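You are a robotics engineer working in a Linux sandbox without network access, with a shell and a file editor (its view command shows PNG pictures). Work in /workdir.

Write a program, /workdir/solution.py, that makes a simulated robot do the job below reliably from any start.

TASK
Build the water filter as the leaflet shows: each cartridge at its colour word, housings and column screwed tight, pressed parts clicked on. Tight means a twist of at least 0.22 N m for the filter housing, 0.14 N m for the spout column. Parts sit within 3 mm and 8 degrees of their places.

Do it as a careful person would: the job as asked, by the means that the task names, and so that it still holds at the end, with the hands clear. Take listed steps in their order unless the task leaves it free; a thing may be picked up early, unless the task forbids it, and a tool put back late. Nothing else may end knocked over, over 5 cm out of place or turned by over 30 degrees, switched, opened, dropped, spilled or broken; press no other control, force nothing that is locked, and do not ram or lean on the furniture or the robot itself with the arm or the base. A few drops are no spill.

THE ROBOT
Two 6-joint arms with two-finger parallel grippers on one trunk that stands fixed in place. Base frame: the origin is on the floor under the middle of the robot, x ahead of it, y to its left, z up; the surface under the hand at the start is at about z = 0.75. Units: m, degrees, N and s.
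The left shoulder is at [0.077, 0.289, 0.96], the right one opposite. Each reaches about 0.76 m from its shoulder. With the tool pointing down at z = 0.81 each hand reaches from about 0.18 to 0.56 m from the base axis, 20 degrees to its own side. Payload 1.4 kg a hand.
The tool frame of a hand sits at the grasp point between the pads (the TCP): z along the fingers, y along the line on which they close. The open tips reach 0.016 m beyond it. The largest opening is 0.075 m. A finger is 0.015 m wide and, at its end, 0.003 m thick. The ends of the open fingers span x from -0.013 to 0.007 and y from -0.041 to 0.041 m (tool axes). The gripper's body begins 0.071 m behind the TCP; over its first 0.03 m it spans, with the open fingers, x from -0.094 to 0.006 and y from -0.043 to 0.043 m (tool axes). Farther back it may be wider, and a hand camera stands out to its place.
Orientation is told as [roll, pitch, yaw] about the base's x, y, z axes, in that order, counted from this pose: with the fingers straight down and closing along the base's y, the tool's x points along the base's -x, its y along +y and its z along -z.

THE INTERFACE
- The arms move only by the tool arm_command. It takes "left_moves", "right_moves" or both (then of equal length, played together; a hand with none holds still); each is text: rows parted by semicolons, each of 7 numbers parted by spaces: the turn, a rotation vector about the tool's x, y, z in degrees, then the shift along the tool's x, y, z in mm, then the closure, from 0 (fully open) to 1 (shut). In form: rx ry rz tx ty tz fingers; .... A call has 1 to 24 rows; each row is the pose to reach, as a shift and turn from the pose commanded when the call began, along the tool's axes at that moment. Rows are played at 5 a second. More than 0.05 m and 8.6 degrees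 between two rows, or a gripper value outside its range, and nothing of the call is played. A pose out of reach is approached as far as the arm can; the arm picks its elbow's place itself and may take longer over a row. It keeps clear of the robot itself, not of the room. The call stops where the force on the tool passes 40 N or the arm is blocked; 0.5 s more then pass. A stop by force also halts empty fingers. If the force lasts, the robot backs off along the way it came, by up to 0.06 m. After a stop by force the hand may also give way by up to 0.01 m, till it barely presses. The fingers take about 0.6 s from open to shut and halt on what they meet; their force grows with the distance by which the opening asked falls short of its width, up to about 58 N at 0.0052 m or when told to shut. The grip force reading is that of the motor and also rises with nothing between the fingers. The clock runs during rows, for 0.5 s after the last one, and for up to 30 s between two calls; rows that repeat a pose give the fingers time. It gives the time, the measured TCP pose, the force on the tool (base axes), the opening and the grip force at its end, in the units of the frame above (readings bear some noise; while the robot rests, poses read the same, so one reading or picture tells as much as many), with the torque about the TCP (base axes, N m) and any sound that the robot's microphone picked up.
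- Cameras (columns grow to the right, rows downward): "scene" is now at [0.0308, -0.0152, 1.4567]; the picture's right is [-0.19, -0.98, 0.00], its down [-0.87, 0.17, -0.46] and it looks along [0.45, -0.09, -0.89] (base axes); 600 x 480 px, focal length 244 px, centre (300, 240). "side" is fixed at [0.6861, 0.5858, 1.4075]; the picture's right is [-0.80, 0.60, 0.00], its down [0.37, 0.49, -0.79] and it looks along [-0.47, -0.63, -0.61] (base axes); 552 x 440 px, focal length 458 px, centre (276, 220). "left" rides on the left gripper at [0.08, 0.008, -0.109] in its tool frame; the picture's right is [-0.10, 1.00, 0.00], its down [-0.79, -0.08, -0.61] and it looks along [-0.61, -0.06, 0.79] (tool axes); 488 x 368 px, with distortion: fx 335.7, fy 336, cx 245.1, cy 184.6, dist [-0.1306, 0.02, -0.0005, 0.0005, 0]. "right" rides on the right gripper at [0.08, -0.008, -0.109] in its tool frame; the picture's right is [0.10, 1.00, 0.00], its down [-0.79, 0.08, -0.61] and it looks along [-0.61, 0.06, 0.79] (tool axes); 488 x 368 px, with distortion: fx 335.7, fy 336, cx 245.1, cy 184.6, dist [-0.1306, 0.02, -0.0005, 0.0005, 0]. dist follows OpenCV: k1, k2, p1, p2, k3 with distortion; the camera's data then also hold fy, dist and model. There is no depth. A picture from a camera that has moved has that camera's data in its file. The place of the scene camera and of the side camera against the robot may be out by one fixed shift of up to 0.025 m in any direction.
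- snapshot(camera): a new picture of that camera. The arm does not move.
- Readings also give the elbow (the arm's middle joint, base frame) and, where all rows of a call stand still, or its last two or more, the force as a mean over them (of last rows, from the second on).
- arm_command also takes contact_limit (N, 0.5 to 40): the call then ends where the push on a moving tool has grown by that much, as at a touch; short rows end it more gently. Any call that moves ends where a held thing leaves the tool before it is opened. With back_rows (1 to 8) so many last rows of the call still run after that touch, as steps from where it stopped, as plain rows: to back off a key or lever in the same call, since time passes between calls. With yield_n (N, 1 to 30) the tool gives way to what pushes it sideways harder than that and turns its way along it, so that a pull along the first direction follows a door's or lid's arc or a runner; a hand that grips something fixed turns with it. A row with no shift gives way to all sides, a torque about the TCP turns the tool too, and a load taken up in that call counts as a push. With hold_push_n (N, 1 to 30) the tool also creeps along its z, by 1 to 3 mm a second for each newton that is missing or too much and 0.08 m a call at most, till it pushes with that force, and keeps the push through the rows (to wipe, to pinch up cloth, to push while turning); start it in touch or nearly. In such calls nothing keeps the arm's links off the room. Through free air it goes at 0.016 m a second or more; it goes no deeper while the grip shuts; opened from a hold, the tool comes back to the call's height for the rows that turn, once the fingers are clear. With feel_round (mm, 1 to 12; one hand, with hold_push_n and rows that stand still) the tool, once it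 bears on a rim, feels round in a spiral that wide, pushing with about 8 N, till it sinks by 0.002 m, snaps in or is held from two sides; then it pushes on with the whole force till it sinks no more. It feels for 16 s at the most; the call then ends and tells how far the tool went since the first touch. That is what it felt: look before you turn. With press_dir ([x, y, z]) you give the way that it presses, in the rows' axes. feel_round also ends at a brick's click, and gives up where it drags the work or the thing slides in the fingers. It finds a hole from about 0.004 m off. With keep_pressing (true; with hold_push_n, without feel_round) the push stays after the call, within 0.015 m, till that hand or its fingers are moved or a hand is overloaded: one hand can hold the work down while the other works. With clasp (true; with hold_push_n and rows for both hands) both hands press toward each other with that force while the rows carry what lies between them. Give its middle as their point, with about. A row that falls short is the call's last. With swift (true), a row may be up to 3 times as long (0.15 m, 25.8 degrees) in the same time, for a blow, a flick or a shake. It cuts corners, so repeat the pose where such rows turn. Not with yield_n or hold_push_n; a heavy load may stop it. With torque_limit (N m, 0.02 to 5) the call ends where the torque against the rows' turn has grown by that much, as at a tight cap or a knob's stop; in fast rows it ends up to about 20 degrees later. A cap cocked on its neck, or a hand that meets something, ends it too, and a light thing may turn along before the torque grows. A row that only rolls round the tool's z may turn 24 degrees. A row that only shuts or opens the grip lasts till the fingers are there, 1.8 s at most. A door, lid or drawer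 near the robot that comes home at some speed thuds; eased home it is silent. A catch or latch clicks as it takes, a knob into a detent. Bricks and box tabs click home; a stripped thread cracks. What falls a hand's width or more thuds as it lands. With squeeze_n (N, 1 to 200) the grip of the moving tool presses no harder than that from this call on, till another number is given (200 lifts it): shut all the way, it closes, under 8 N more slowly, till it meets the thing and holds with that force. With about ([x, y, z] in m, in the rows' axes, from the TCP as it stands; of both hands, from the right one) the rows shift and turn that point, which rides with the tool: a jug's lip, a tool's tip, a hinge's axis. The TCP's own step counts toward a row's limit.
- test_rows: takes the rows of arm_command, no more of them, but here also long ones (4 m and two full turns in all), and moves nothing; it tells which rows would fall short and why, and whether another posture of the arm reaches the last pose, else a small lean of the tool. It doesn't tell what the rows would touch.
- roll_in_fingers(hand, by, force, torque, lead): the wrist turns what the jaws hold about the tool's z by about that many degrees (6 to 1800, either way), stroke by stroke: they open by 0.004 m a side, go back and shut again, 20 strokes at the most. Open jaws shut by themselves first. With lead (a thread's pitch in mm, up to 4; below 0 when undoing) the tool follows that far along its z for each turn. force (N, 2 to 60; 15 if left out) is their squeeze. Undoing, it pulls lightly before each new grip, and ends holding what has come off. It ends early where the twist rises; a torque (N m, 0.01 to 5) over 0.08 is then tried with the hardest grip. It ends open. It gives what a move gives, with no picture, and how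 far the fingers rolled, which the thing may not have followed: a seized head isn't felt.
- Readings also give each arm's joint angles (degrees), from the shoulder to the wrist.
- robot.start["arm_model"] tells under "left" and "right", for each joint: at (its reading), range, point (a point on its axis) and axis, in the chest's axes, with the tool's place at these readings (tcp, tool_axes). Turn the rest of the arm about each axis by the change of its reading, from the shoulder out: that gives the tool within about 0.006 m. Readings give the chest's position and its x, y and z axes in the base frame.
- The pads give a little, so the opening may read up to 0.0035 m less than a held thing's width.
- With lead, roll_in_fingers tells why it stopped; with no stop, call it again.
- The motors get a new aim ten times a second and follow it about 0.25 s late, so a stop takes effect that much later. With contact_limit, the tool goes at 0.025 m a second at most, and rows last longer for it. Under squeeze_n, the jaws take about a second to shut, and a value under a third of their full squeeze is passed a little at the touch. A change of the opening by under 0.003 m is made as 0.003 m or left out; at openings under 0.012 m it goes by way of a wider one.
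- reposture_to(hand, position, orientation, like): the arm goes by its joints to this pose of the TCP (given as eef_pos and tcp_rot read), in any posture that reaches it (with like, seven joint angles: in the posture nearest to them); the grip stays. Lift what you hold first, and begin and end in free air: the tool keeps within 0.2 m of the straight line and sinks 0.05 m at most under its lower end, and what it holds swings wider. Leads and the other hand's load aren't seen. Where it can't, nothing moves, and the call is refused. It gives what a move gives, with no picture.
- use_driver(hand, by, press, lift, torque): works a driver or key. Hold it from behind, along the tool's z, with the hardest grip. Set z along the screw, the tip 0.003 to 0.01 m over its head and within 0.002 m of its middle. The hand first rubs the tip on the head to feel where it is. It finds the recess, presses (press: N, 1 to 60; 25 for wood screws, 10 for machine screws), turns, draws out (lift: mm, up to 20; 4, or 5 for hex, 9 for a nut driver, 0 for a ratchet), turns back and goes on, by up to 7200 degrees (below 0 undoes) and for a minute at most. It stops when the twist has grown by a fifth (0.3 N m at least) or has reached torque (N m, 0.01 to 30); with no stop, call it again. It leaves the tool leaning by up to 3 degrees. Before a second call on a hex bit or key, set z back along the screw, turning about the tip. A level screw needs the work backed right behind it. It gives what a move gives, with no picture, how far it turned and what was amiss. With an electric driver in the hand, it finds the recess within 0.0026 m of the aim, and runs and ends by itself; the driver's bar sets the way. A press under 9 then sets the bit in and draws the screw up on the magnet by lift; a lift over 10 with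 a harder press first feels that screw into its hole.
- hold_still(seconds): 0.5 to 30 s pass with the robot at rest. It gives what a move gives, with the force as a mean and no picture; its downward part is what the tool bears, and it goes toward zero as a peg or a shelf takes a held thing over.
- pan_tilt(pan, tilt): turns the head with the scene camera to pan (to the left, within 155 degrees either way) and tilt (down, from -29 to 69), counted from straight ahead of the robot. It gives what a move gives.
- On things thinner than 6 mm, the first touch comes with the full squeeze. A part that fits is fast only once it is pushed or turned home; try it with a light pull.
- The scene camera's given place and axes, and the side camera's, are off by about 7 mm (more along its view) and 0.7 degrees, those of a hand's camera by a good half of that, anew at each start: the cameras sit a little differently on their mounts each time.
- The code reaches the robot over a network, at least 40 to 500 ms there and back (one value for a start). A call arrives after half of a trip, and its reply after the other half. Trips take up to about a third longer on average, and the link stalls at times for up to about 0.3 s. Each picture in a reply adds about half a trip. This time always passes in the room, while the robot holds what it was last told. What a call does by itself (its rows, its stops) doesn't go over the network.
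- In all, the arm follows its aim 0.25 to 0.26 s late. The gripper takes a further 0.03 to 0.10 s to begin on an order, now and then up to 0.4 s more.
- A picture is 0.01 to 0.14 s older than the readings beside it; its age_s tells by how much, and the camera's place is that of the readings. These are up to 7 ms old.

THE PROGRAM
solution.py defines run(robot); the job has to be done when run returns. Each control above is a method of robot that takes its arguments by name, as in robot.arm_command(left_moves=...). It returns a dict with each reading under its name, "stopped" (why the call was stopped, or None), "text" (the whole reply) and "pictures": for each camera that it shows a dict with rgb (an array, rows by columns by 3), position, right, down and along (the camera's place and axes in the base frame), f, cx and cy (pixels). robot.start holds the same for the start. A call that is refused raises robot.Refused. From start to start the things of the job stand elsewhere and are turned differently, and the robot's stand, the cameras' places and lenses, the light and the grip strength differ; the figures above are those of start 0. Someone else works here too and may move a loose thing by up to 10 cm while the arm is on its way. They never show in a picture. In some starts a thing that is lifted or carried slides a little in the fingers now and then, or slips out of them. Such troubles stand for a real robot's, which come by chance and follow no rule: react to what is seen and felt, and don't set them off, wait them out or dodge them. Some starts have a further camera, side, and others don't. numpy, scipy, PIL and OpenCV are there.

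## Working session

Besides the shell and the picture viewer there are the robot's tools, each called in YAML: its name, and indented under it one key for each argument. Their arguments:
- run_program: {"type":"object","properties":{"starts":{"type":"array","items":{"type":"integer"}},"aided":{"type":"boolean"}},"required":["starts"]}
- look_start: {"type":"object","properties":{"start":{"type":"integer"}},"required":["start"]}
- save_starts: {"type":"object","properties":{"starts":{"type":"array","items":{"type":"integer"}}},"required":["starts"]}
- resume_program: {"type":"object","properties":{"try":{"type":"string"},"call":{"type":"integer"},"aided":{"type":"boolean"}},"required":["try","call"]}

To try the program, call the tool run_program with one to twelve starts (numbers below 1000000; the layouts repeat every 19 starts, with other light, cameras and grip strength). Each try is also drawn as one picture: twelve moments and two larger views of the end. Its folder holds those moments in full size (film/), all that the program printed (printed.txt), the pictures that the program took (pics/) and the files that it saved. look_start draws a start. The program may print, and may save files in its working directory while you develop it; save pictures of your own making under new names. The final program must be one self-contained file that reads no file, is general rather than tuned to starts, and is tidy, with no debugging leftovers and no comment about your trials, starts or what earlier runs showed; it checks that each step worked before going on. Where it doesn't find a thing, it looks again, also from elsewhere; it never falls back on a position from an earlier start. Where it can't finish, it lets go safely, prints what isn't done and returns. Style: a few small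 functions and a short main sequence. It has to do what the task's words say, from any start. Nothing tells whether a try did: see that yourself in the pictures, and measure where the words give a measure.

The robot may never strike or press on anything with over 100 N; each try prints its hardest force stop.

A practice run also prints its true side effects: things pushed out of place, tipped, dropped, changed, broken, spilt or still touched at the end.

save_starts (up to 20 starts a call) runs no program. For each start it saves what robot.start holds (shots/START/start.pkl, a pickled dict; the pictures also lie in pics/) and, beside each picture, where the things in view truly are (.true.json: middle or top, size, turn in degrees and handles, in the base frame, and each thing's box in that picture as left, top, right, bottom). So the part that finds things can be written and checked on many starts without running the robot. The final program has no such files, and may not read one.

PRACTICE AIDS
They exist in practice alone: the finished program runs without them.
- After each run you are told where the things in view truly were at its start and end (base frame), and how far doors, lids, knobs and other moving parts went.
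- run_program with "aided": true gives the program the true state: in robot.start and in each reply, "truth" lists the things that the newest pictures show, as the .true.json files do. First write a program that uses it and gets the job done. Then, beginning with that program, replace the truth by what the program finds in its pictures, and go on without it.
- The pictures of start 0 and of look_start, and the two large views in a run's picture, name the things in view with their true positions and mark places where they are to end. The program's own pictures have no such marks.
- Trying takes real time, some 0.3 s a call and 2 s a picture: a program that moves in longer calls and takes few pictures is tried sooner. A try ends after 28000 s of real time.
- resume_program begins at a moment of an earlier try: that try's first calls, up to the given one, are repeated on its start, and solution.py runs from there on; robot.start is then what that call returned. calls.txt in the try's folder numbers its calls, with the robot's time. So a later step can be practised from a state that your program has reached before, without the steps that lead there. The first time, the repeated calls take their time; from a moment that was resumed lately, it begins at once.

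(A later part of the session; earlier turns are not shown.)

```bash
cd /workdir && cat src/d_*.py src/e_*.py
```

```text
# ---------------------------------------------------------------- calibration

BRIGHTER = unit(np.ones(3))


def finger_outline():
    """The silhouette of the open fingers in the tool frame."""
    lines = []
    for side in (-1, 1):
        outer = [(7.4 - .08 * z, side * (37.5 + thick), z) for z, thick in ((10, 3), (4, 3.5), (-3, 4.2), (-10, 4.9))]
        inner = [(x, side * 37.5, z) for x, z in ((-10, 8.5), (-15, 2.5), (-21, -5.5), (-26, -13))]
        for line, out in ((outer, side), (inner, -side)):
            lines.append((np.array(line) * MM, unit(np.gradient(line, axis=0)), np.tile([0, out, 0], (4, 1))))
        tip = [(6.3, side * y, 13.7) for y in (38.8, 39, 39.2)]
        lines.append((np.array(tip) * MM, np.tile([0, 1, 0], (3, 1)), np.tile([1, 0, 1], (3, 1))))
    return join([(*line, np.tile(BRIGHTER, (len(line[0]), 1))) for line in lines])


def gripper_pieces(width):
    """Corners, in the tool frame, of the convex pieces of the gripper that its camera sees."""
    def ring(side, z, near, far, thick):
        return [(x, side * (width / MM / 2 + y), z) for x in (near, far) for y in (0, thick)]

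    rings = (14, 6.5, -6, 3), (-17, 9, -29, 6), (-52, 12, -54, 19), (-64, 12, -60, 21)
    pieces = [ring(side, *a) + ring(side, *b) for side in (-1, 1) for a, b in zip(rings, rings[1:])]
    pieces.append([(x, y, z) for x in (10, -60) for y in (-75, 75) for z in (-61, -75)])
    return np.array(pieces) * MM


def collar(hole):
    """The height and the inner and outer radius of the collar round a socket or a port."""
    return np.array((14, 20, 23) if hole[1] > 0 else (11.2, 6.9, 10.5)) * MM


RIMS = join([circle(hole + UP * collar(hole)[0], radius, cue, 36 if radius > 15 * MM else 18)
             for hole in HOLES for radius, cue in zip(collar(hole)[1:], (BRIGHTER, -BRIGHTER))])


class Rig:
    """Kalman filter for what the readings do not tell: for each arm the errors of its joints, of its root and of
    its camera's mount and a little play, and the place of the filter's base."""

    ARM = {'left': slice(0, 24), 'right': slice(24, 48)}
    ROOT = {'left': flat(.06, .3, .96), 'right': flat(.06, -.3, .96)}
    PLAY = np.diag(spread(.12, .45))

    def __init__(self):
        arm = np.r_[rad([1, 1.2, 1.2, 2, 2, 2]) ** 2, np.diag(spread(.6, 5)), np.diag(spread(.5, (4, 3, 5))), self.PLAY]
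        self.x = np.zeros(51)
        self.P = np.diag(np.r_[arm, arm, .01, .01, .1])
        self.words = np.zeros((3, 3))

    def tool(self, side, q, x=None):
        errors = (self.x if x is None else x)[self.ARM[side]]
        return self.ROOT[side] @ twist(errors[6:12]) @ forward(q + errors[:6]) @ twist(errors[18:])

    def joints(self, side, T):
        errors = self.x[self.ARM[side]]
        return inverse(inv(self.ROOT[side] @ twist(errors[6:12])) @ T @ inv(twist(errors[18:]))) - errors[:6]

    def mount(self, hand, x=None):
        return hand.mount @ twist((self.x if x is None else x)[self.ARM[hand.side]][12:18])

    def camera(self, hand, x=None):
        return self.tool(hand.side, hand.q, x) @ self.mount(hand, x)

    def base(self, x=None):
        x, y, yaw = (self.x if x is None else x)[48:]
        return flat(x, y, TABLE, yaw)

    def loosen_base(self, millimetres, degrees):
        self.P[48:, 48:] += np.diag(np.diag(spread(degrees, millimetres))[[3, 4, 2]])

    def pin_base(self):
        """Takes the base's place as it is now known for the one that everything else is measured from."""
        self.P -= self.P[:, 48:] @ inv(self.P[48:, 48:]) @ self.P[48:]

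    def observe(self, view, sight, match, reaches, accept, guess=None):
        """Updates the state from a thing whose pose in the camera's frame is sight(state)."""
        x = self.x
        for reaches in reaches, reaches[-1:]:
            seen = sight(x)
            H = np.array([untwist(inv(seen) @ sight(x + d * 1e-6)) / 1e-6 for d in np.eye(len(x))]).T
            expected, doubt = view.pose @ seen @ twist(H @ (self.x - x)), H @ self.P @ H.T
            change, left, misses = adjust(view, expected, doubt, match, reaches, guess)
            if not accept(misses) or change @ inv(doubt) @ change > 50:
                return False
            gain = self.P @ H.T @ inv(doubt)
            x, guess = self.x + gain @ change, expected @ twist(change)
        self.x, self.P = x, self.P - gain @ (doubt - left) @ gain.T
        return True

    def see_fingers(self, hand, view):
        outline = finger_outline()
        return self.observe(view, lambda x: inv(self.mount(hand, x)),
                            lambda T, reach: edge_matches(view, outline, T, reach), (16, 8, 4, 2),
                            lambda misses: (abs(misses) < 1.5).sum() >= len(outline[0]) - 1)

    def see_base(self, view, reaches=(8, 4, 2), guess=None):
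        """Fits the base by its labels and its collars. True if it was seen well."""
        hand, labels = view.hand, []
        play = slice(self.ARM[hand.side].stop - 6, self.ARM[hand.side].stop)
        self.x[play] = self.P[play] = self.P[:, play] = 0
        self.P[play, play] = np.diag(self.PLAY)

        def match(T, reach):
            labels[:] = read_labels(view, T, (reach + 1) * MM)
            found = [(LABELS[[label, label]], [pixel, pixel], np.eye(2), [3, 3]) for label, _, pixel in labels]
            if reach < 6 or not found:
                found.append(edge_matches(view, RIMS, T, reach))
            return tuple(np.concatenate(column) for column in zip(*found))

        def accept(misses):
            close = abs(misses) < .7
            return (all(abs(misses[:2 * len(labels)]) < 1.5) and len(labels) + close.sum() / 25 > 2
                    and (labels or guess is None and close.mean() > .6))

        done = self.observe(view, lambda x: inv(self.camera(hand, x)) @ self.base(x), match, reaches, accept, guess)
        view.pose = self.camera(hand)
        for label, word, _ in labels:
            if done and label < 3:
                self.words[word, label] += 1
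        return done

    def find_base(self, view):
        """Seeks the base in a picture whose tilt is in doubt. True if it was found; else also gives the likeliest place."""
        pose, known, best = view.pose, self.words.any(), (0, None)
        headings = np.degrees(self.x[50]) + np.arange(-10, 11, 5) if known else range(0, 360, 5)
        for tilt in (0, 3, -3, 6, -6, 9, -9)[:7 if known else 3]:
            view.pose = tilted = pose @ frame(turn(0, rad(tilt)))
            score, base = seek_base(view, headings)
            view.pose, best = pose, max(best, (score, base), key=lambda found: found[0])
            if not known:
                self.x[48:] = *base[:2, 3], heading(base)
            if score > 1.3 and self.see_base(view, (12, 5, 3, 2), pose @ inv(tilted) @ base):
                return True, self.base()
        return False, best[1]


# ---------------------------------------------------------------- one arm

FRICTION = rad([.27, .8, .58, .42, .35, .35])
STIFFNESS = np.array([80, 80, 80, 10, 10, 10])
BACKLASH = rad([.07, 0, 0, 0, 0, 0])
OPEN = 75 * MM


def camera_pose(picture):
    u, _, v = np.linalg.svd(np.c_[picture['right'], picture['down'], picture['along']])
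    return frame(u @ v, picture['position'])


class Hand:
    """One arm. It takes and gives true poses, and leads each joint by as much as friction holds it back."""

    def __init__(self, robot, rig, side):
        self.robot, self.rig, self.side, self.root = robot, rig, side, Rig.ROOT[side]
        self.outward, self.way, self.read, self.opening, self.asked = np.sign(self.root[1, 3]), np.zeros(6), None, OPEN, OPEN
        self.trusted, self.aligned, self.brightest, self.heard, self.load, self.grip = True, False, 0, '', None, None
        self.parking = tool((.26, self.outward * .42, 1), 10, self.outward * 20)
        self.note(robot.start)
        self.aim = self.read.copy()
        self.mount = inv(self.root @ forward(self.read)) @ camera_pose(robot.start['pictures'][side])

    def note(self, reply):
        turned = Rotation.from_euler('xyz', reply[self.side + '_tcp_rot'], degrees=True).as_matrix()
        self.note_pose(frame(turned @ DOWN, reply[self.side + '_eef_pos']))
        self.width, self.heard = reply[self.side + '_width'], self.heard + str(reply.get('heard', ''))

    def note_pose(self, T):
        read = inverse(inv(self.root) @ T)
        if self.read is not None:
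            self.way = np.where(abs(read - self.read) > rad(.15), np.sign(read - self.read), self.way)
        self.read, self.q = read, read - BACKLASH * self.way

    def pose(self):
        return self.rig.tool(self.side, self.q)

    def joints(self, T):
        return self.rig.joints(self.side, T)

    def balls(self):
        """Balls in the tool frame that stand for the gripper and what it holds."""
        held = carry(self.load.local, self.load.shape.corners) if self.load else np.zeros((0, 3))
        return np.vstack([gripper_balls(round(max(self.width, self.opening), 2)), np.pad(held, ((0, 0), (0, 1)))])

    def azimuth(self, point):
        return np.degrees(np.arctan2(*(point - self.root[:3, 3])[1::-1]))

    def reaches(self, T):
        q = self.joints(T)
        return bool(np.all((q > LOW) & (q < HIGH))
                    and (T[0, 3] > .38 or clearance(self.root @ forward(q), gripper_balls(OPEN), TRUNK) > 0))

    def nearest(self, T, inward=0):
        """The pose drawn in toward the shoulder, and farther in or leaning forward where it is out of reach."""
        out = unit((T[:3, 3] - self.root[:3, 3]) * [1, 1, 0])
        for back, lean in sorted(itertools.product(range(-60, 201, 15), range(0, 41, 8)), key=lambda c: abs(c[0]) + 3 * c[1]):
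            pose = frame(twist([*np.cross(out, UP) * rad(lean), 0, 0, 0])[:3, :3] @ T[:3, :3], T[:3, 3] - out * (inward + back * MM))
            if self.reaches(pose) and self.joints(pose)[2] > LOW[2] + rad(4):
                return pose

    def send(self, aims, **options):
        """Plays these joint aims as rows."""
        back, rows = inv(forward(self.aim)), []
        for aim in aims:
            x = untwist(back @ forward(aim))
            rows.append(' '.join(f'{v:.3f}' for v in (*np.degrees(x[:3]), *x[3:] / MM, 1 - self.opening / OPEN)))
        reply = self.robot.arm_command(**{self.side + '_moves': '; '.join(rows)}, **options)
        self.note(reply)
        self.aim, self.asked = aims[-1].copy(), self.opening
        if reply['stopped'] or any('out of reach' in key for key in reply):
            self.aim, self.trusted = self.read.copy(), False
        return reply['stopped']

    def play(self, *aims, rest=1, until='torque grew', **options):
        """Sets the fingers, goes through these joint aims and rests at the last. True if the expected stop ended that."""
        rows = [self.aim]
        for aim in aims:
            rows += in_steps(rows[-1], aim, 3 if options.get('swift') else 1)
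        rows = rows[int(self.opening == self.asked):] + rows[-1:] * rest
        for k in range(0, len(rows), 24):
            stopped = self.send(rows[k:k + 24], **options)
            if stopped and until not in stopped:
                raise Mishap(stopped)
            if stopped:
                return True
        return False

    def follow(self, poses, free=True, **options):
        """Moves through these poses. After a free move, the joints' lag shows where the aim really is."""
        start, at, aims, lead = self.q, self.q.copy(), [], self.aim - self.q
        for pose in poses:
            q = np.clip(self.joints(pose), LOW - .02, HIGH + .02)
            going = abs(q - at) > rad(.07)
            lead[going], at[going] = (FRICTION * np.sign(q - at))[going], q[going]
            aims.append(q + lead)
        stopped = self.play(*aims, **options)
        if free and not stopped:
            slid = (abs(self.q - start) > rad(1)) & (abs(lead) == FRICTION)
            self.aim += slid * (.5 if self.trusted else 1) * (self.q + lead - self.aim)
            self.aim, self.trusted = self.q + np.clip(self.aim - self.q, -1.3 * FRICTION, 1.3 * FRICTION), True
        return stopped

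    def path(self, goals, step=35 * MM):
        poses = [self.pose()]
        for goal in goals:
            poses += sweep(self.root, poses[-1], goal, step)
            poses += poses[-1:] * (step > 20 * MM and goal is not goals[-1])
        return poses[1:]

    def go(self, *goals, step=35 * MM, **options):
        return self.follow(self.path(goals, step), **options)

    def holding(self, T):
        """The tool's pose that puts the held thing at the pose T."""
        return T @ inv(self.load.local)

    def push(self, T, force):
        """Pushes the held thing down along the upright through T with this force. Gives its height over T."""
        G = self.holding(raised(T, self.height_over(T)))
        q = self.joints(G)
        lead = FRICTION * np.sign(self.joints(raised(G, -force * MM / 10)) - q)
        self.play(q + lead - force * self.motion(q)[:, 2] / STIFFNESS, rest=3, until='blocked')
        return self.height_over(T)

    def peck(self, T, depth):
        """Sets the held thing down through the pose T by the shoulder joint alone, so that friction in the others
        cannot spoil its aim. Gives how far below T it got."""
        shoulder, bias = np.eye(6)[1], np.zeros(3)
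        line = self.motion(self.joints(self.holding(T)))[1]
        for allowed in np.linspace(1, 2.2, 8) * MM:
            hover = frame(p=bias + line / line[2] * 4 * MM) @ self.holding(T)
            self.go(raised(hover, 10 * MM), hover, step=6 * MM)
            foot = self.load.pose()[:3, 3] - T[:3, 3]
            miss = foot - line / line[2] * foot[2]
            if norm(miss) < allowed:
                break
            bias = np.clip(bias - .4 * miss, -2.5 * MM, 2.5 * MM)
        if norm(miss) > 4 * MM:
            raise Mishap('the hand is held up on its way')
        aim = np.where(shoulder, self.q + FRICTION, self.aim)
        self.play(*(aim - shoulder * (foot[2] + depth) / line[2] * k / 4 for k in range(1, 5)))
        say('     peck tries %d miss'%round((allowed/MM-1)/1.2*7+1),miss[:2]*1000,'depth %.1f'%(-self.height_over(T)*1000))
        return -self.height_over(T)

    def height_over(self, T):
        return self.load.pose()[2, 3] - T[2, 3]

    def motion(self, q):
        """How the foot of the held thing moves with each joint."""
        feet = np.array([(self.rig.tool(self.side, q + d) @ self.load.local)[:3, 3] for d in np.eye(7, 6) * 1e-6])
        return (feet[:6] - feet[6]) / 1e-6

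    def jaws(self, width, rest=1, **options):
        self.opening = min(width, OPEN)
        return self.play(rest=rest, **options)

    def look(self):
        """A new picture. The first ones with open fingers also tell how the camera sits on the hand."""
        picture = self.robot.snapshot(camera=self.side)['pictures'][self.side]
        self.note_pose(camera_pose(picture) @ inv(self.mount))
        if not self.aligned and self.width > OPEN - MM / 2:
            self.brightest = np.maximum(self.brightest, picture['rgb'])
            self.aligned = any(self.rig.see_fingers(self, View({**picture, 'rgb': rgb}, self.rig.camera(self)))
                               for rgb in (picture['rgb'], self.brightest))
        view = View(picture, self.rig.camera(self))
        view.gripper, view.hand, view.q = view.project(gripper_pieces(self.width), self.pose()), self, self.q
        view.mask()
        return view


class Mishap(Exception):
    """A step did not go as meant, and may be tried again."""


class Unfinished(Exception):
    """The job cannot be finished."""


def in_steps(start, end, stretch):
    """Joint aims from start to end, near enough to each other for one row each."""
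    x = untwist(inv(forward(start)) @ forward(end))
    count = int(max(norm(x[:3]) / rad(8), norm(x[3:]) / (46 * MM)) / stretch) + 1
    return [start + (end - start) * k / count for k in range(1, count + 1)]


def sweep(root, start, end, step):
    """Poses from start to end, eased, on a line that bends round the arm's first joint where it is near that."""
    a, b = start[:3, 3] - root[:3, 3], end[:3, 3] - root[:3, 3]
    swings, outs = np.arctan2(*np.transpose([a, b])[1::-1]), norm([a[:2], b[:2]], axis=1)
    Ra, Rb = (turn(2, -swing) @ T[:3, :3] for swing, T in zip(swings, (start, end)))
    roll = inverse(inv(root) @ end)[5] - inverse(inv(root) @ start)[5]
    lean = Rotation.from_matrix(Ra.T @ Rb @ turn(2, -roll)).as_rotvec()
    count = int(1.25 * max(norm(b - a) / step, (norm(lean) + abs(roll - swings[1] + swings[0])) / rad(7.5))) + 1
    poses = []
    for t in np.arange(1, count + 1) / count:
        t = .5 * t + .5 * t * t * (3 - 2 * t)
        p = a + (b - a) * t
        p[:2] *= max(1, min(np.interp(t, (0, 1), outs), .35) / norm(p[:2]))
        R = turn(2, np.arctan2(p[1], p[0])) @ Ra @ cv2.Rodrigues(lean * t)[0] @ turn(2, roll * t)
        poses.append(frame(R, root[:3, 3] + p))
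    return poses
```

```bash
cd /workdir && cat src/f_*.py src/g_*.py
```

```text
# ---------------------------------------------------------------- the parts' shapes

# Two chroma figures and their tolerance; how red, green and blue change on leaving the colour (0: any way);
# and the brightness, against the bright parts of a picture, at which a pixel surely hasn't and surely has it.
Colour = namedtuple('Colour', 'red green tolerance cue shade', defaults=((0, 0, 0), (-1, 0)))
BLUE = Colour(-.14, -.23, .13, (.9, 0, -.9))
ORANGE = Colour(.3, .14, .11, (-1, 1, 0))
RED = Colour(.5, 0, .2, (-1, 1, 0))
GREEN = Colour(-.27, .19, .16, (1.3, -1.3, 0))
BLACK = Colour(0, -.02, .12, (.58, .58, .58), (.45, .3))
WHITE = Colour(.01, .02, .08, shade=(.27, .4))
PALE = Colour(0, 0, .08, shade=(.12, .25))
MIRROR = Colour(0, 0, 9)
CLEAR = None


class Shape:
    """Upright drums (bottom, top, radius, colour) and tubes (centre line, radius, colour), in millimetres."""

    def __init__(self, drums=(), tubes=()):
        self.drums = [(low * MM, high * MM, radius * MM, colour) for low, high, radius, colour in drums]
        self.tubes = [(np.array(line) * MM, radius * MM, colour) for line, radius, colour in tubes]
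        corners = [circle(UP * z, drum[2], 0, 12)[0] for drum in self.drums for z in drum[:2]]
        corners += [line + way * radius for line, radius, _ in self.tubes for way in (*np.eye(3), *-np.eye(3))]
        self.corners = np.vstack(corners)
        self.height, self.hidden = self.corners[:, 2].max(), -1
        self.keyed = bool(drums and tubes)
        self.core = Shape(drums) if self.keyed else self
        self.radius = norm(self.core.corners[:, :2], axis=1).max()

    def sunk(self, depth):
        """The same shape, of which nothing shows below this height."""
        shape = copy.copy(self)
        shape.hidden = depth
        return shape

    def visible(self, points, eye):
        rays = points[:, None] + unit(eye - points)[:, None] * np.geomspace(MM, .12, 24)[:, None]
        away, z = np.hypot(rays[..., 0], rays[..., 1]), rays[..., 2]
        hits = [(z > low - 1e-5) & (z < high + 1e-5) & (away < radius - MM / 10) for low, high, radius, _ in self.drums]
        return (points[:, 2] > self.hidden) & ~(np.any(hits, axis=(0, 2)) if hits else np.False_)

    def blocks(self, T):
        """The room that the shape takes at the pose T."""
        rods = [(UP * low, UP * high, radius) for low, high, radius, _ in self.drums]
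        rods += [(line[0], line[-1] * [1, 1, 0] + UP * line[:, 2].max(), radius) for line, radius, _ in self.tubes]
        rods = rods if self.drums else [(UP * self.height, UP * self.height, self.radius)]
        return [block(*carry(T, [a, b]), radius, radius * norm(np.cross(T[:3, :3] @ unit(b - a), UP))) for a, b, radius in rods]

    def outline(self, eye):
        """The edges that show from the point eye."""
        lines, tubes = [], list(self.tubes)
        for k, (low, high, radius, colour) in enumerate(self.drums):
            if colour is CLEAR:
                continue
            count = 24 if radius > 8 * MM else 12
            points, along, out, cue = circle(UP * high, radius, colour.cue, count)
            covered = k + 1 < len(self.drums) and self.drums[k + 1][2] > radius - MM
            lines.append((points, along, np.tile(UP, (count, 1)), cue) if covered else (points, along, out, cue * (out @ eye < 0)[:, None]))
            if k == 0 or any(colour.cue):
                lines.append(circle(UP * low, radius, colour.cue, count))
            if high - low > 7 * MM:
                count = 3 + int((high - low) / (12 * MM))
                tubes.append((np.linspace(low + 2 * MM, high - 2 * MM, count)[:, None] * UP, radius, colour))
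        for line, radius, colour in tubes:
            along, toward = unit(np.gradient(line, axis=0)), eye - line
            toward -= along * (toward * along).sum(1, keepdims=True)
            for side in (-1, 1):
                out = unit(side * np.cross(along, unit(toward)) + toward * radius / (toward ** 2).sum(1, keepdims=True))
                lines.append((line + out * radius, along, out, np.ones((len(line), 3)) * colour.cue))
        outline = join(lines)
        shown = self.visible(outline[0], eye)
        return tuple(column[shown] for column in outline)

    def skin(self, eye):
        """Points on the faces that show from the point eye, by colour."""
        facing = np.arctan2(eye[1], eye[0]) + np.array([-.6, 0, .6])
        facing = np.c_[np.cos(facing), np.sin(facing), np.zeros(3)]
        patches = [(line + unit(eye - line) * radius, colour) for line, radius, colour in self.tubes]
        for low, high, radius, colour in self.drums:
            wall = [facing * radius + UP * (low + (high - low) * t) for t in (.3, .7)] * int(high - low > 7 * MM)
            patches.append((np.vstack(wall + [circle(UP * (high + MM / 50), radius * .65, 0, 6)[0]]), colour))
        skins = {colour: np.vstack([points for points, other in patches if other == colour]) for _, colour in patches}
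        skins = [(points[self.visible(points, eye)], colour) for colour, points in skins.items() if colour not in (CLEAR, MIRROR)]
        return [skin for skin in skins if len(skin[0])]


def arc(x, z, radius, start, end, count):
    return [(x + radius * np.cos(a), 0, z + radius * np.sin(a)) for a in rad(np.linspace(start, end, count))]


def cartridge(colour):
    return Shape([(0, 94, 19, colour), (94, 100, 19, PALE), (100, 108, 5.7, PALE)])


# How many there are; the levels for the fingertips; the squeeze; how far it goes into what takes it, and how high over
# the deck it then sits; and for a part with a front, the headings that the hand may have against it.
Part = namedtuple('Part', 'shape count levels squeeze entry seat turns', defaults=(0, (0,)))
WALL = 25.8
PARTS = {
    'housing': Part(Shape([(0, 10, 27, BLUE), (10, 115, 26.5, CLEAR), (115, 132.5, 16.8, BLUE)]), 3, (69, 118), 35, 10, 4),
    'orange cartridge': Part(cartridge(ORANGE), 1, (50, 66, 82), 30, 19),
    'black cartridge': Part(cartridge(BLACK), 1, (50, 66, 82), 30, 19),
    'white cartridge': Part(cartridge(WHITE), 1, (50, 66, 82), 30, 19),
    'cap': Part(Shape([(0, 13.2, 11.8, BLUE)]), 3, (4,), 40, 8, 100),
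    'knob': Part(Shape([(0, 16.5, 13, GREEN), (16.5, 18.5, 11, GREEN)]), 1, (5, 8), 50, 9.5),
    'limiter': Part(Shape([(0, 19.2, 6.2, RED)]), 1, (10,), 20, 11.2),
    'seal': Part(Shape(tubes=[([(x, z, 2) for x, _, z in arc(0, 0, WALL, 0, 350, 36)], 2.15, BLACK)]), 3, (-1,), 8, 14, 0, (0, 180)),
    'column': Part(Shape([(0, 55, 15, MIRROR), (55, 60, 9.5, PALE), (60, 73, 5.5, PALE)]), 1, (34, 42), 30, 11.2),
    'elbow': Part(Shape([(0, 34, 14.5, PALE), (34, 37, 12, PALE)],
                        [([(x, 0, 30) for x in (16, 18, 20)], 6.5, PALE), ([(x, 0, 30) for x in (23, 25, 27)], 5, PALE)]),
                  1, (14, 22), 50, 11.2, 0, (180, 170, 190, 160, 200, 150, 210, 0, 15, -15)),
    'strainer': Part(Shape([(0, 19.2, 6.4, PALE)]), 1, (10,), 20, 11.2),
    'spout': Part(Shape([(0, 27, 9.6, MIRROR), (27, 29.5, 7, PALE), (29.5, 62, 4.2, MIRROR)],
                        [(arc(21, 67.5, 21, 180, 90, 5) + [(31, 0, 88.5), (40, 0, 88.5)] + arc(50, 75.5, 13, 90, 0, 4)
                          + [(63, 0, 70), (63, 0, 65)], 4.2, MIRROR)]), 1, (46,), 50, 13, 60, (180, 0)),
}

# ---------------------------------------------------------------- finding shapes in pictures

def likeness(view, colour):
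    """How well each pixel has this colour, from 0 to 1. The dark grey fingers give the white balance."""
    if 'chroma' not in view.maps:
        fingers = np.zeros(view.grey.shape, np.uint8)
        for piece in view.gripper[[1, 4]]:
            cv2.fillConvexPoly(fingers, cv2.convexHull(piece.round().astype(np.int32)), 1)
        grey = view.rgb[(fingers > 0) & (view.grey < np.percentile(view.grey[fingers > 0], 70))].mean(0) + 3
        r, g, b = np.moveaxis(view.rgb * grey.mean() / grey, 2, 0)
        total = r + g + b
        view.maps['chroma'] = (r - g) / (total + 12), (g - b) / (total + 12), total / np.percentile(total, 90)
    if colour not in view.maps:
        red, green, shade = view.maps['chroma']
        like = np.exp(-((red - colour.red) ** 2 + (green - colour.green) ** 2) ** 2 / colour.tolerance ** 4)
        view.maps[colour] = like * np.clip((shade - colour.shade[0]) / (colour.shade[1] - colour.shade[0]), 0, 1)
    return view.maps[colour]


def edge_maps(view):
    """For eight directions, one below the other: how surely an edge across that direction runs by each pixel."""
    if 'edges' not in view.maps:
        rgb = cv2.GaussianBlur(view.rgb, (0, 0), .7)
        gx, gy = (cv2.Sobel(rgb, -1, *d) / 8 / (rgb.mean(2, keepdims=True) + 15) for d in ((1, 0), (0, 1)))
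        across = [norm(gx * np.cos(a) + gy * np.sin(a), axis=2) for a in np.arange(8, dtype=np.float32) * np.pi / 8]
        maps = [np.clip((across[k] - 1.5 * across[k - 4] - .005) / .04, 0, 1) for k in range(8)]
        view.maps['edges'] = cv2.dilate(np.vstack(maps), np.ones((3, 3)))
    return view.maps['edges']


def colour_score(view, shape, T, shifts):
    """For each shift of the pose T, how well the worst of the shape's colours suits the picture."""
    scores = [np.ones(len(shifts))]
    for points, colour in shape.skin(carry(inv(T), view.pose[:3, 3])):
        pixels, seen = view.sight(points, T, shifts)
        scores.append(((sample(likeness(view, colour), pixels) * seen).sum(1) + .3) / (seen.sum(1) + .5))
    return np.min(scores, 0)


def edge_score(view, shape, T, shifts):
    """For each shift of the pose T, how much of the shape's outline is there and how much of it is in sight."""
    outline = shape.outline(carry(inv(T), view.pose[:3, 3]))
    way = (np.arctan2(*view.normals(outline, T).T[::-1]) * 8 / np.pi).round() % 8
    pixels, seen = view.sight(outline[0], T, shifts)
    pixels[..., 1] += way * len(view.grey)
    return (sample(edge_maps(view), pixels) * seen).sum(1) / (seen.sum(1) + 3), seen.mean(1)


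def weight(view, T):
    """How much a view tells of a thing at the pose T."""
    return min(1, (.3 / norm(view.pose[:3, 3] - T[:3, 3])) ** 2)


def grid(cells, step):
    line = (np.arange(cells) - (cells - 1) / 2) * step
    return np.array([(x, y, 0) for x in line for y in line])


def scan(views, shape, T, tiles, cells=30, step=3 * MM):
    """How well the shape suits all the views at each place of a grid of tiles round the pose T: places and scores."""
    shifts = grid(cells, step)
    middles = (np.moveaxis(np.indices((*tiles, 1)), 0, -1)[:, :, 0] - np.subtract((*tiles, 1), 1) / 2) * cells * step
    total, weights = np.zeros((2, tiles[0] * cells, tiles[1] * cells))
    for view in views:
        score, share = np.zeros((2, *total.shape))
        for i, j in np.ndindex(*tiles):
            at, tile = frame(p=middles[i, j]) @ T, np.s_[i * cells:(i + 1) * cells, j * cells:(j + 1) * cells]
            seen = view.sight(UP[None] * shape.height / 2, at, shifts)[1][:, 0] if weight(view, at) > .3 else [0]
            if np.mean(seen) > .1:
                suits = colour_score(view, shape, at, shifts)
                edges, seen = edge_score(view, shape, at, shifts) if (suits * seen).max() > .3 else (0, seen)
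                score[tile], share[tile] = np.reshape([suits * edges, seen ** 2 * weight(view, at)], (2, cells, cells))
        total += cv2.dilate(score, np.ones((3, 3))) * share
        weights += share
    score = cv2.GaussianBlur(total / (weights + .5), (0, 0), .7)
    places = (middles[:, None, :, None] + shifts.reshape(cells, 1, cells, 3)).reshape(*total.shape, 3)
    return T[:3, 3] + places, score - cv2.GaussianBlur(score, (0, 0), 24 * MM / step)


def best_heading(views, shape, T):
    """The pose T, turned so that the shape's nozzle or hook suits the views best."""
    def suits(T):
        found = [(edge_score(view, shape, T, grid(5, 1.5 * MM)), weight(view, T)) for view in views]
        return sum((edges * seen).max() * share for (edges, seen), share in found)

    return max((T @ flat(0, 0, 0, rad(degrees)) for degrees in range(0, 360, 6)), key=suits)


def fit(view, shape, T, doubt, reaches=(8, 4, 2)):
    """Fits a shape to a picture from near the pose T. Gives the pose, how well it suits and how much is in sight."""
    def outline(T):
        return shape.outline(carry(inv(T), view.pose[:3, 3]))

    T = T @ twist(adjust(view, T, doubt, lambda T, reach: edge_matches(view, outline(T), T, reach), reaches)[0])
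    lines = outline(T)
    pixels, normals, contrast = view.edges(lines, T, 3)
    seen = np.isfinite(contrast)
    misses = ((view.project(lines[0], T) - pixels) * normals).sum(1)
    edges = np.minimum(contrast / .12, 1) * np.exp(-(misses / (.8 + .1 / norm(view.pose[:3, 3] - T[:3, 3]))) ** 2)
    return T, edges[seen].sum() / (seen.sum() + 3) * colour_score(view, shape, T, grid(1, 0))[0], seen.mean()
```

```bash
cd /workdir && cat src/h_*.py src/i_*.py
```

```text
# ---------------------------------------------------------------- what stands on the table

BOX = np.array(list(itertools.product((-125, 125), (-63, 63), (0, 30)))) * MM
TRAY = TABLE + 3.7 * MM
SEEN = .2
# Places (x, y to the hand's own side), pitch and yaw from which a hand sees its half of the table.
SURVEY = ((.44, .05, 20, -90), (.34, .05, 10, -60), (.28, .15, 20, 60), (.28, .25, 20, 60), (.44, .25, 20, 90), (.52, .22, 35, 10),
          (.5, .38, 35, 0), (.34, .35, 20, 90), (.28, .35, 20, -60), (.24, .45, 10, -30), (.46, .46, 25, -45), (.24, .25, -5, 0))


def world():
    return np.eye(4)


def apart(A, B):
    return norm(A[:2, 3] - B[:2, 3])


class Thing:
    """A part, at its pose in the frame of what carries it: the table, the base or a hand."""

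    def __init__(self, kind, T):
        self.kind, self.part, self.shape = kind, PARTS[kind], PARTS[kind].shape
        self.carrier, self.local, self.mounted, self.failed, self.turned = world, T, False, [], 0

    def put(self, T, carrier=None):
        self.carrier = carrier or self.carrier
        self.local = inv(self.carrier()) @ T

    def pose(self):
        return self.carrier() @ self.local

    def top(self):
        return self.pose()[2, 3] + self.shape.height

    def under(self, T, shape):
        """Whether this thing stands under or inside that shape at the pose T."""
        return apart(self.pose(), T) < 15 * MM and self.top() < T[2, 3] + shape.height


class Bench:
    """The hands, the base and the parts: where they are, and how to see them and get by them."""

    def __init__(self, robot):
        self.rig, self.things, self.vacant, self.phantoms = Rig(), [], [], []
        self.hands = [Hand(robot, self.rig, side) for side in ('right', 'left')]

    def on_base(self, points):
        return (abs(carry(inv(self.rig.base()), points)[..., :2]) < BOX[-1, :2]).all(-1)

    def base_blocks(self):
        base = self.rig.base()
        deck = [block(*carry(base, [(x * MM, y * MM, DECK) for x in (-108, 108)]), 21 * MM) for y in (-42, 0, 42)]
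        collars = [block(*carry(base, [hole, hole + UP * collar(hole)[0]]), collar(hole)[2], 3 * MM) for hole in HOLES]
        return deck + collars + [block(*carry(base, [PIN, PIN]), 4 * MM, 10 * MM)]

    def obstacles(self, hand):
        if not self.things:
            return [block(UP * .89, UP * .89, 2)]
        blocks = [one for thing in self.things if thing is not hand.load for one in thing.shape.blocks(thing.pose())]
        return blocks + self.base_blocks() + [block(UP * .762, UP * .762, 2)]

    def move(self, hand, goal):
        """Takes a hand to the goal by the lowest route that keeps clear of everything, with the other out of the way."""
        for other in self.hands:
            if other is not hand and norm(other.pose()[:3, 3] - other.parking[:3, 3]) > .05:
                other.go(*self.route(other, other.parking))
        hand.go(*self.route(hand, goal))

    def route(self, hand, goal):
        start, balls, blocks = hand.pose(), hand.balls(), self.obstacles(hand)

        def margin(goals):
            poses = [start] + hand.path(goals)
            gaps = np.array([clearance(T, balls, blocks) for T in poses])
            way = np.cumsum([0, *norm(np.diff([carry(T, balls[::9, :3])[:, :2] for T in poses], axis=0), axis=2).max(1)])
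            needs = np.minimum(np.minimum(gaps[0] + .3 * way, gaps[-1] + .3 * (way[-1] - way)), 22 * MM)
            return (gaps - needs).min() + 3 * MM - sum(not hand.reaches(T) for T in poses[1:-1]) * 4 * MM

        def via(T, z):
            return hand.nearest(raised(T, z - T[2, 3])) if z > T[2, 3] + 5 * MM else None

        best = margin([goal]), [goal]
        for z in np.arange(min(start[2, 3], goal[2, 3]) + .02, 1.1, .02):
            if best[0] < 0:
                goals = [T for T in (via(start, z), via(goal, z), goal) if T is not None]
                best = max(best, (margin(goals), goals), key=lambda route: route[0])
        if best[0] < 0: say('   ROUTE margin %.1f'%(best[0]*1000), [T[:3,3] for T in best[1]])
        return best[1]

    def mask(self, view, T=None, shape=None):
        """Tells a view what may hide this shape at the pose T or, with none, what may hide the base."""
        others = [thing for thing in self.things if thing.kind != 'seal'
                  and (T is None or not thing.under(raised(T, 9 * MM), shape))]
        beside_base = T is not None and T[2, 3] < TABLE + DECK - 9 * MM
        view.mask([carry(thing.pose(), thing.shape.corners) for thing in others] + [carry(self.rig.base(), BOX)] * int(beside_base))

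    def measure(self, view, thing, doubt, seek=0, hidden=-1):
        """Fits a thing to a view from near where it should be. Gives its pose and how well that suits."""
        T, shape = thing.pose(), thing.shape.sunk(hidden)
        self.mask(view, T, shape)
        starts = [T]
        if seek:
            shifts = grid(int(seek / MM) | 1, 2 * MM)
            scores = colour_score(view, shape, T, shifts) * edge_score(view, shape, T, shifts)[0]
            starts.append(frame(p=shifts[scores.argmax()]) @ T)
        if not shape.drums:
            starts += [T @ twist([np.cos(a) / 6, np.sin(a) / 6, 0, 0, 0, 0]) for T in starts for a in range(6)]
        T, quality, seen = max((fit(view, shape, T, doubt) for T in starts), key=lambda found: found[1])
        fitted(view, thing, T, quality, seen)
        return T, quality * min(seen / .25, 1)

    def see_base(self, view):
        self.mask(view)
        self.rig.loosen_base(1, .4)
        b0=self.rig.base()
        seen = self.rig.see_base(view)
        say('    base',seen,deg(inv(b0)@self.rig.base())[2:5])
        return seen

    def vantages(self, hand, point):
        """Poses from which the hand's camera sees this point, as low as is safe."""
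        point = point + unit((hand.root[:3, 3] - point) * [1, 1, 0]) * .04
        balls, blocks = hand.balls(), self.obstacles(hand)
        for pitch, swing in (10, 0), (30, 0), (10, 50), (40, 30), (5, -50), (20, -35), (25, 60), (45, -25), (50, 0), (35, -50):
            R = tool(point, pitch, hand.azimuth(point) + swing * hand.outward)[:3, :3]
            eye, ray = R @ [.08, 0, -.109], R @ [-.35, 0, .937]
            poses = (frame(R, point - eye + ray * (height + eye[2]) / ray[2]) for height in (.12, .15, .18, .21, .24))
            poses = (T for T in poses if T[0, 3] > .18 and hand.reaches(T) and clearance(T, balls, blocks) > 15 * MM)
            yield from itertools.islice(poses, 1)

    def find_base(self, hand):
        """Looks for the base, first where it was last seen."""
        spots = [np.array([x, y, TABLE + DECK]) for x, y in ((.47, -.09), (.36, -.05), (.55, -.1), (.45, .1), (.45, -.25))]
        spots = [self.rig.base()[:3, 3] + UP * DECK] * 3 * int(self.rig.words.any()) + spots * 2
        for count in range(12):
            poses = list(self.vantages(hand, spots.pop(0)))
            if not poses:
                continue
            self.move(hand, poses[count % min(len(poses), 3)])
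            view = hand.look()
            if self.things and self.see_base(view):
                return
            if self.things and count == 2:
                self.rig.loosen_base(60, 15)
            if not self.things or count >= 2:
                found, likeliest = self.rig.find_base(view)
                say('  find_base', hand.side, found, likeliest[:2,3], hand.aligned)
                if found:
                    return
                spots.insert(count % 2, likeliest[:3, 3] + UP * DECK)
        raise Mishap('the base was not found')

    def calibrate(self, hand):
        """Learns the errors of an arm by looking at the base from several sides."""
        self.find_base(hand)
        good = 0
        for T in list(self.vantages(hand, self.rig.base()[:3, 3] + UP * DECK)) * 2:
            if good < 5:
                self.move(hand, T)
                pre=inv(hand.pose())@self.rig.base()
                good += self.rig.see_base(hand.look(), (10, 4, 2))
                say('  cal',good,hand.aligned,deg(pre@inv(inv(hand.pose())@self.rig.base())))
        if good < 3:
            raise Mishap('the base was not seen well enough')

    def survey(self, hand, jitter=0):
        """Views of the hand's half of the table."""
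        views, hand.opening = [], 0
        for x, y, pitch, yaw in SURVEY:
            T = tool((x, y * hand.outward, .96), pitch, yaw * hand.outward + jitter)
            if hand.reaches(T):
                self.move(hand, T)
                views.append(hand.look())
                if not self.things:
                    self.rig.see_base(views[-1])
        return views

    def take_stock(self):
        """Finds the base, calibrates both arms on it and finds the parts."""
        views = []
        for hand in self.hands:
            self.calibrate(hand)
            views += self.survey(hand)
        self.rig.pin_base()
        for kind in PARTS:
            self.detect(views, kind)

    def detect(self, views, kind, middle=(.47, 0), tiles=(8, 15), leniency=1):
        """Adds the things of this kind that the views show and that are missing."""
        shape, count = PARTS[kind].shape, PARTS[kind].count
        bodies = [carry(thing.pose(), thing.shape.corners) for thing in self.things] + [carry(self.rig.base(), BOX)]
        for view in views:
            view.pose = self.rig.tool(view.hand.side, view.q) @ self.rig.mount(view.hand)
            view.mask(bodies)
        places, scores = scan(views, shape.core, flat(*middle, TRAY if shape.drums else TRAY + 5 * MM), tiles)
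        scores[self.on_base(places)] = 0
        for phantom in self.phantoms:
            scores[norm(places[..., :2] - phantom.pose()[:2, 3], axis=2) < 15 * MM] *= .6 if phantom.kind == kind else 1
        least = .14 if kind in ('housing', 'orange cartridge', 'cap', 'knob', 'limiter') else .26
        while sum(thing.kind == kind for thing in self.things) < count:
            for thing in self.things:
                room = max(thing.shape.radius + shape.radius - 8 * MM, 15 * MM)
                scores[norm(places[..., :2] - thing.pose()[:2, 3], axis=2) < room] = 0
            if scores.max() < least * leniency:
                say('  MISSING', kind, '%.2f'%scores.max(), places.reshape(-1, 3)[scores.argmax()]*1000)
                break
            T = flat(*places.reshape(-1, 3)[scores.argmax()])
            if shape.keyed:
                T = best_heading([view for view in views if view.sight(UP[None] * .02, T)[1][0]], shape, T)
            self.things.append(Thing(kind, T))
            say('  found', kind, '%.2f'%scores.max(), (T[:3,3]*1000).round(), round(np.degrees(heading(T))))

    def loose(self, kind):
        """The things of this kind that are yet to be mounted. With none at hand it looks for them, ever more widely."""
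        def found():
            return [thing for thing in self.things if thing.kind == kind and not thing.mounted]

        lost = [phantom.pose() for phantom in self.phantoms if phantom.kind == kind][-1:]
        for T in lost * (sum(thing.kind == kind for thing in self.things) < PARTS[kind].count):
            self.detect(self.look_round(T[:3, 3]), kind, T[:2, 3], (4, 4))
        for jitter, leniency in (15, .9), (-15, .6):
            if not found():
                self.detect([view for hand in self.hands for view in self.survey(hand, jitter)], kind, leniency=leniency)
        if not found():
            raise Unfinished(f'no {kind} was found')
        return found()

    def look_round(self, point):
        """Views of the table round a point."""
        hand = min(self.hands, key=lambda hand: norm(point - hand.root[:3, 3]))
        views, hand.opening = [], 0
        for k, shift in enumerate(((0, 0, 0), (.06, .06, 0), (.06, -.06, 0), (-.05, -.06, 0), (-.05, .06, 0))):
            poses = list(self.vantages(hand, np.array([*point[:2], TABLE + DECK]) + shift))
            if poses:
                self.move(hand, poses[k % len(poses)])
                views.append(hand.look())
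        return views

    def lose(self, thing):
        """Forgets a thing that is not where it should be."""
        thing.put(thing.pose(), world)
        self.things.remove(thing)
        self.phantoms.append(thing)
        for hand in self.hands:
            hand.load = None if hand.load is thing else hand.load


# ---------------------------------------------------------------- choosing how to hold a part

# The tool's pose in the part's frame, the height of the fingertips there, the part's width, and what speaks against it.
Grip = namedtuple('Grip', 'frame level width cost')
Plan = namedtuple('Plan', 'cost hand grip poses')
PITCHES = -20, -10, 0, 10, 20, 27, 34, 41, 48, 55, 62
ROOM = 17 * MM


def pitch_cost(pitch):
    return ((pitch - 18) / 20) ** 2


def wall_grip(radius, level, pitch, turn, cost=0):
    """A grip on the wall of a ring, at the ring's +y side."""
    side = 1 if abs(turn) < 90 else -1
    T = flat(0, 0, 0, rad(turn)) @ tool((0, side * radius * MM, level * MM), pitch) @ frame(p=(-pitch / 7 * MM, 0, -16 * MM))
    return Grip(T, level * MM, 4.3 * MM, pitch_cost(pitch) + cost)


@functools.cache
def grips(kind):
    part, found = PARTS[kind], []
    for (rank, level), pitch, turn in itertools.product(enumerate(part.levels), PITCHES, part.turns):
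        if kind == 'seal':
            found.append(wall_grip(WALL, level, pitch, turn))
            continue
        height = level + 6 * np.cos(rad(pitch)) + 6.5 * abs(np.sin(rad(pitch)))
        width = 2 * next(radius for _, high, radius, _ in part.shape.drums if high > level * MM)
        cost = pitch_cost(pitch) + rank * (4 if kind == 'housing' else 1) + (np.sin(rad(turn)) / .35) ** 2
        found.append(Grip(tool(UP * height * MM, pitch, turn) @ frame(p=(0, 0, -10 * MM)), level * MM, width, cost))
    return found


class Site:
    """A pose at which a thing is gripped or let go, and what stands round it. The hand has to reach it from above,
    with the thing at least as high as rise, and turned by each of the swings. A round thing may have any heading."""

    def __init__(self, bench, thing, T, rise=0, swings=(0,), keyed=False):
        self.thing, self.T, self.rise, self.swings, self.known = thing, T, rise, swings, {}
        self.keyed = keyed or thing.shape.keyed
        others = [other for other in bench.things if other is not thing and not other.under(T, thing.shape)]
        self.beside = [one for other in others for one in other.shape.blocks(other.pose())]
        self.below = [block(UP * TABLE, UP * TRAY, 2)]
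        (self.below if bench.on_base(T[:3, 3]) else self.beside).extend(bench.base_blocks())

    def cost(self, hand, grip, T):
        low = T @ grip.frame
        high = raised(low, max(self.rise, clear_of(self.thing, grip)))
        if not (hand.reaches(low) and hand.reaches(high)) or low[1, 3] * hand.outward < -.25:
            return np.inf
        balls = gripper_balls(round(min(grip.width + ROOM, OPEN), 3))
        gap = min(clearance(low, balls, self.beside), clearance(low, balls[54:], self.below)) / MM
        q = np.degrees([hand.joints(low), hand.joints(high)])
        limit = np.minimum(q - np.degrees(LOW), np.degrees(HIGH) - q).min()
        failed = sum(np.exp(-(norm(low - pose) / .3) ** 2 - (apart(low, pose) / .03) ** 2) for pose in self.thing.failed)
        faults = (15 - gap) / 4, 7 - gap, (-42 - q[0, 2]) / 6, (8 - limit) / 3, abs(q[0, 4]) / 50, abs(q[0, 5]) / 80
        return (np.maximum(faults, 0) ** 2).sum() + 5 * failed if gap > 0 else np.inf

    def turned(self, grip, yaw):
        """The thing's pose with which the tool has this heading."""
        return self.T @ flat(0, 0, 0, rad(yaw + 90) - np.arctan2(*(self.T @ grip.frame)[1::-1, 1]))

    def best(self, hand, grip):
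        """The least cost of this grip here, and the thing's pose for it."""
        if (hand, id(grip)) not in self.known:
            yaws = hand.azimuth(self.T[:3, 3]) + np.arange(-90, 91, 15)
            poses = [self.T] if self.keyed else [self.turned(grip, yaw) for yaw in yaws]
            costs = np.array([self.cost(hand, grip, T) for T in poses] + [np.inf] * len(self.swings))
            costs = np.max([np.roll(costs, k) for k in self.swings], 0)
            self.known[hand, id(grip)] = costs.min(), poses[costs.argmin()]
        return self.known[hand, id(grip)]


def clear_of(thing, grip):
    """How far the hand has to rise for its fingers to be well clear of the thing."""
    return thing.shape.height - grip.level + 20 * MM


def plan(bench, choices, *sites):
    """The hand and the grip that serve best at all these sites."""
    best = Plan(np.inf, None, None, None)
    for grip, hand in itertools.product(sorted(choices, key=lambda grip: grip.cost), bench.hands):
        cost, poses = grip.cost, []
        for site in sites:
            if cost < best.cost:
                more, T = site.best(hand, grip)
                cost, poses = cost + more, poses + [T]
        if cost < best.cost:
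            best = Plan(cost, hand, grip, poses)
    return best


def plan_transfer(bench, thing, target):
    """The best plan to take a thing to the target or, where no one grip will do, to a free spot on the way.
    Also tells which of these it is."""
    source, choices = Site(bench, thing, thing.pose()), grips(thing.kind)
    best = plan(bench, choices, source, target)
    total, direct = best.cost, True
    for T in free_spots(bench, thing):
        if total > 14 and apart(T, thing.pose()) > 30 * MM and thing.kind != 'spout':
            spot = Site(bench, thing, T)
            first = plan(bench, choices, source, spot)
            cost = first.cost + 6 + (plan(bench, choices, spot, target).cost if first.cost + 6 < total else 0)
            if cost < total:
                best, total, direct = first, cost, False
    return total, best, direct


def free_spots(bench, thing):
    """Poses at which a thing can be stood: where others stood before, and on the base's deck."""
    points = bench.vacant + [carry(bench.rig.base(), (x * MM, -38 * MM, DECK)) for x in (-90, 0, 75)]
    blocks = [one for other in bench.things if other is not thing for one in other.shape.blocks(other.pose())]
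    foot, blocks = np.array([[0, 0, 0, thing.shape.radius]]), blocks + bench.base_blocks()[3:]
    return [flat(*point, rad(degrees)) for point in points if clearance(frame(p=point), foot, blocks) > 3 * MM
            for degrees in range(0, 360, 45 if thing.shape.keyed else 360)]


def plan_strokes(bench, thing):
    """The hand, the grip, the thing's pose at the start and the angle of the longest stroke that turns it."""
    site, best = Site(bench, thing, thing.pose()), (-np.inf,)
    for hand, grip in itertools.product(bench.hands, grips(thing.kind)):
        poses = [site.turned(grip, hand.azimuth(site.T[:3, 3]) + yaw) for yaw in range(90, -91, -10)]
        costs = [site.cost(hand, grip, T) for T in poses]
        for first, last in itertools.combinations(range(len(poses)), 2):
            worth = 6 * np.log(min(last - first, 14)) - max(costs[first:last + 1]) / 2 - grip.cost / 4 + grip.level / (10 * MM)
            if worth > best[0] and last - first <= 14:
                best = worth, hand, grip, poses[first], 10 * (last - first)
    if len(best) == 1:
        raise Mishap(f'there is no room to turn the {thing.kind}')
    return best[1:]
```

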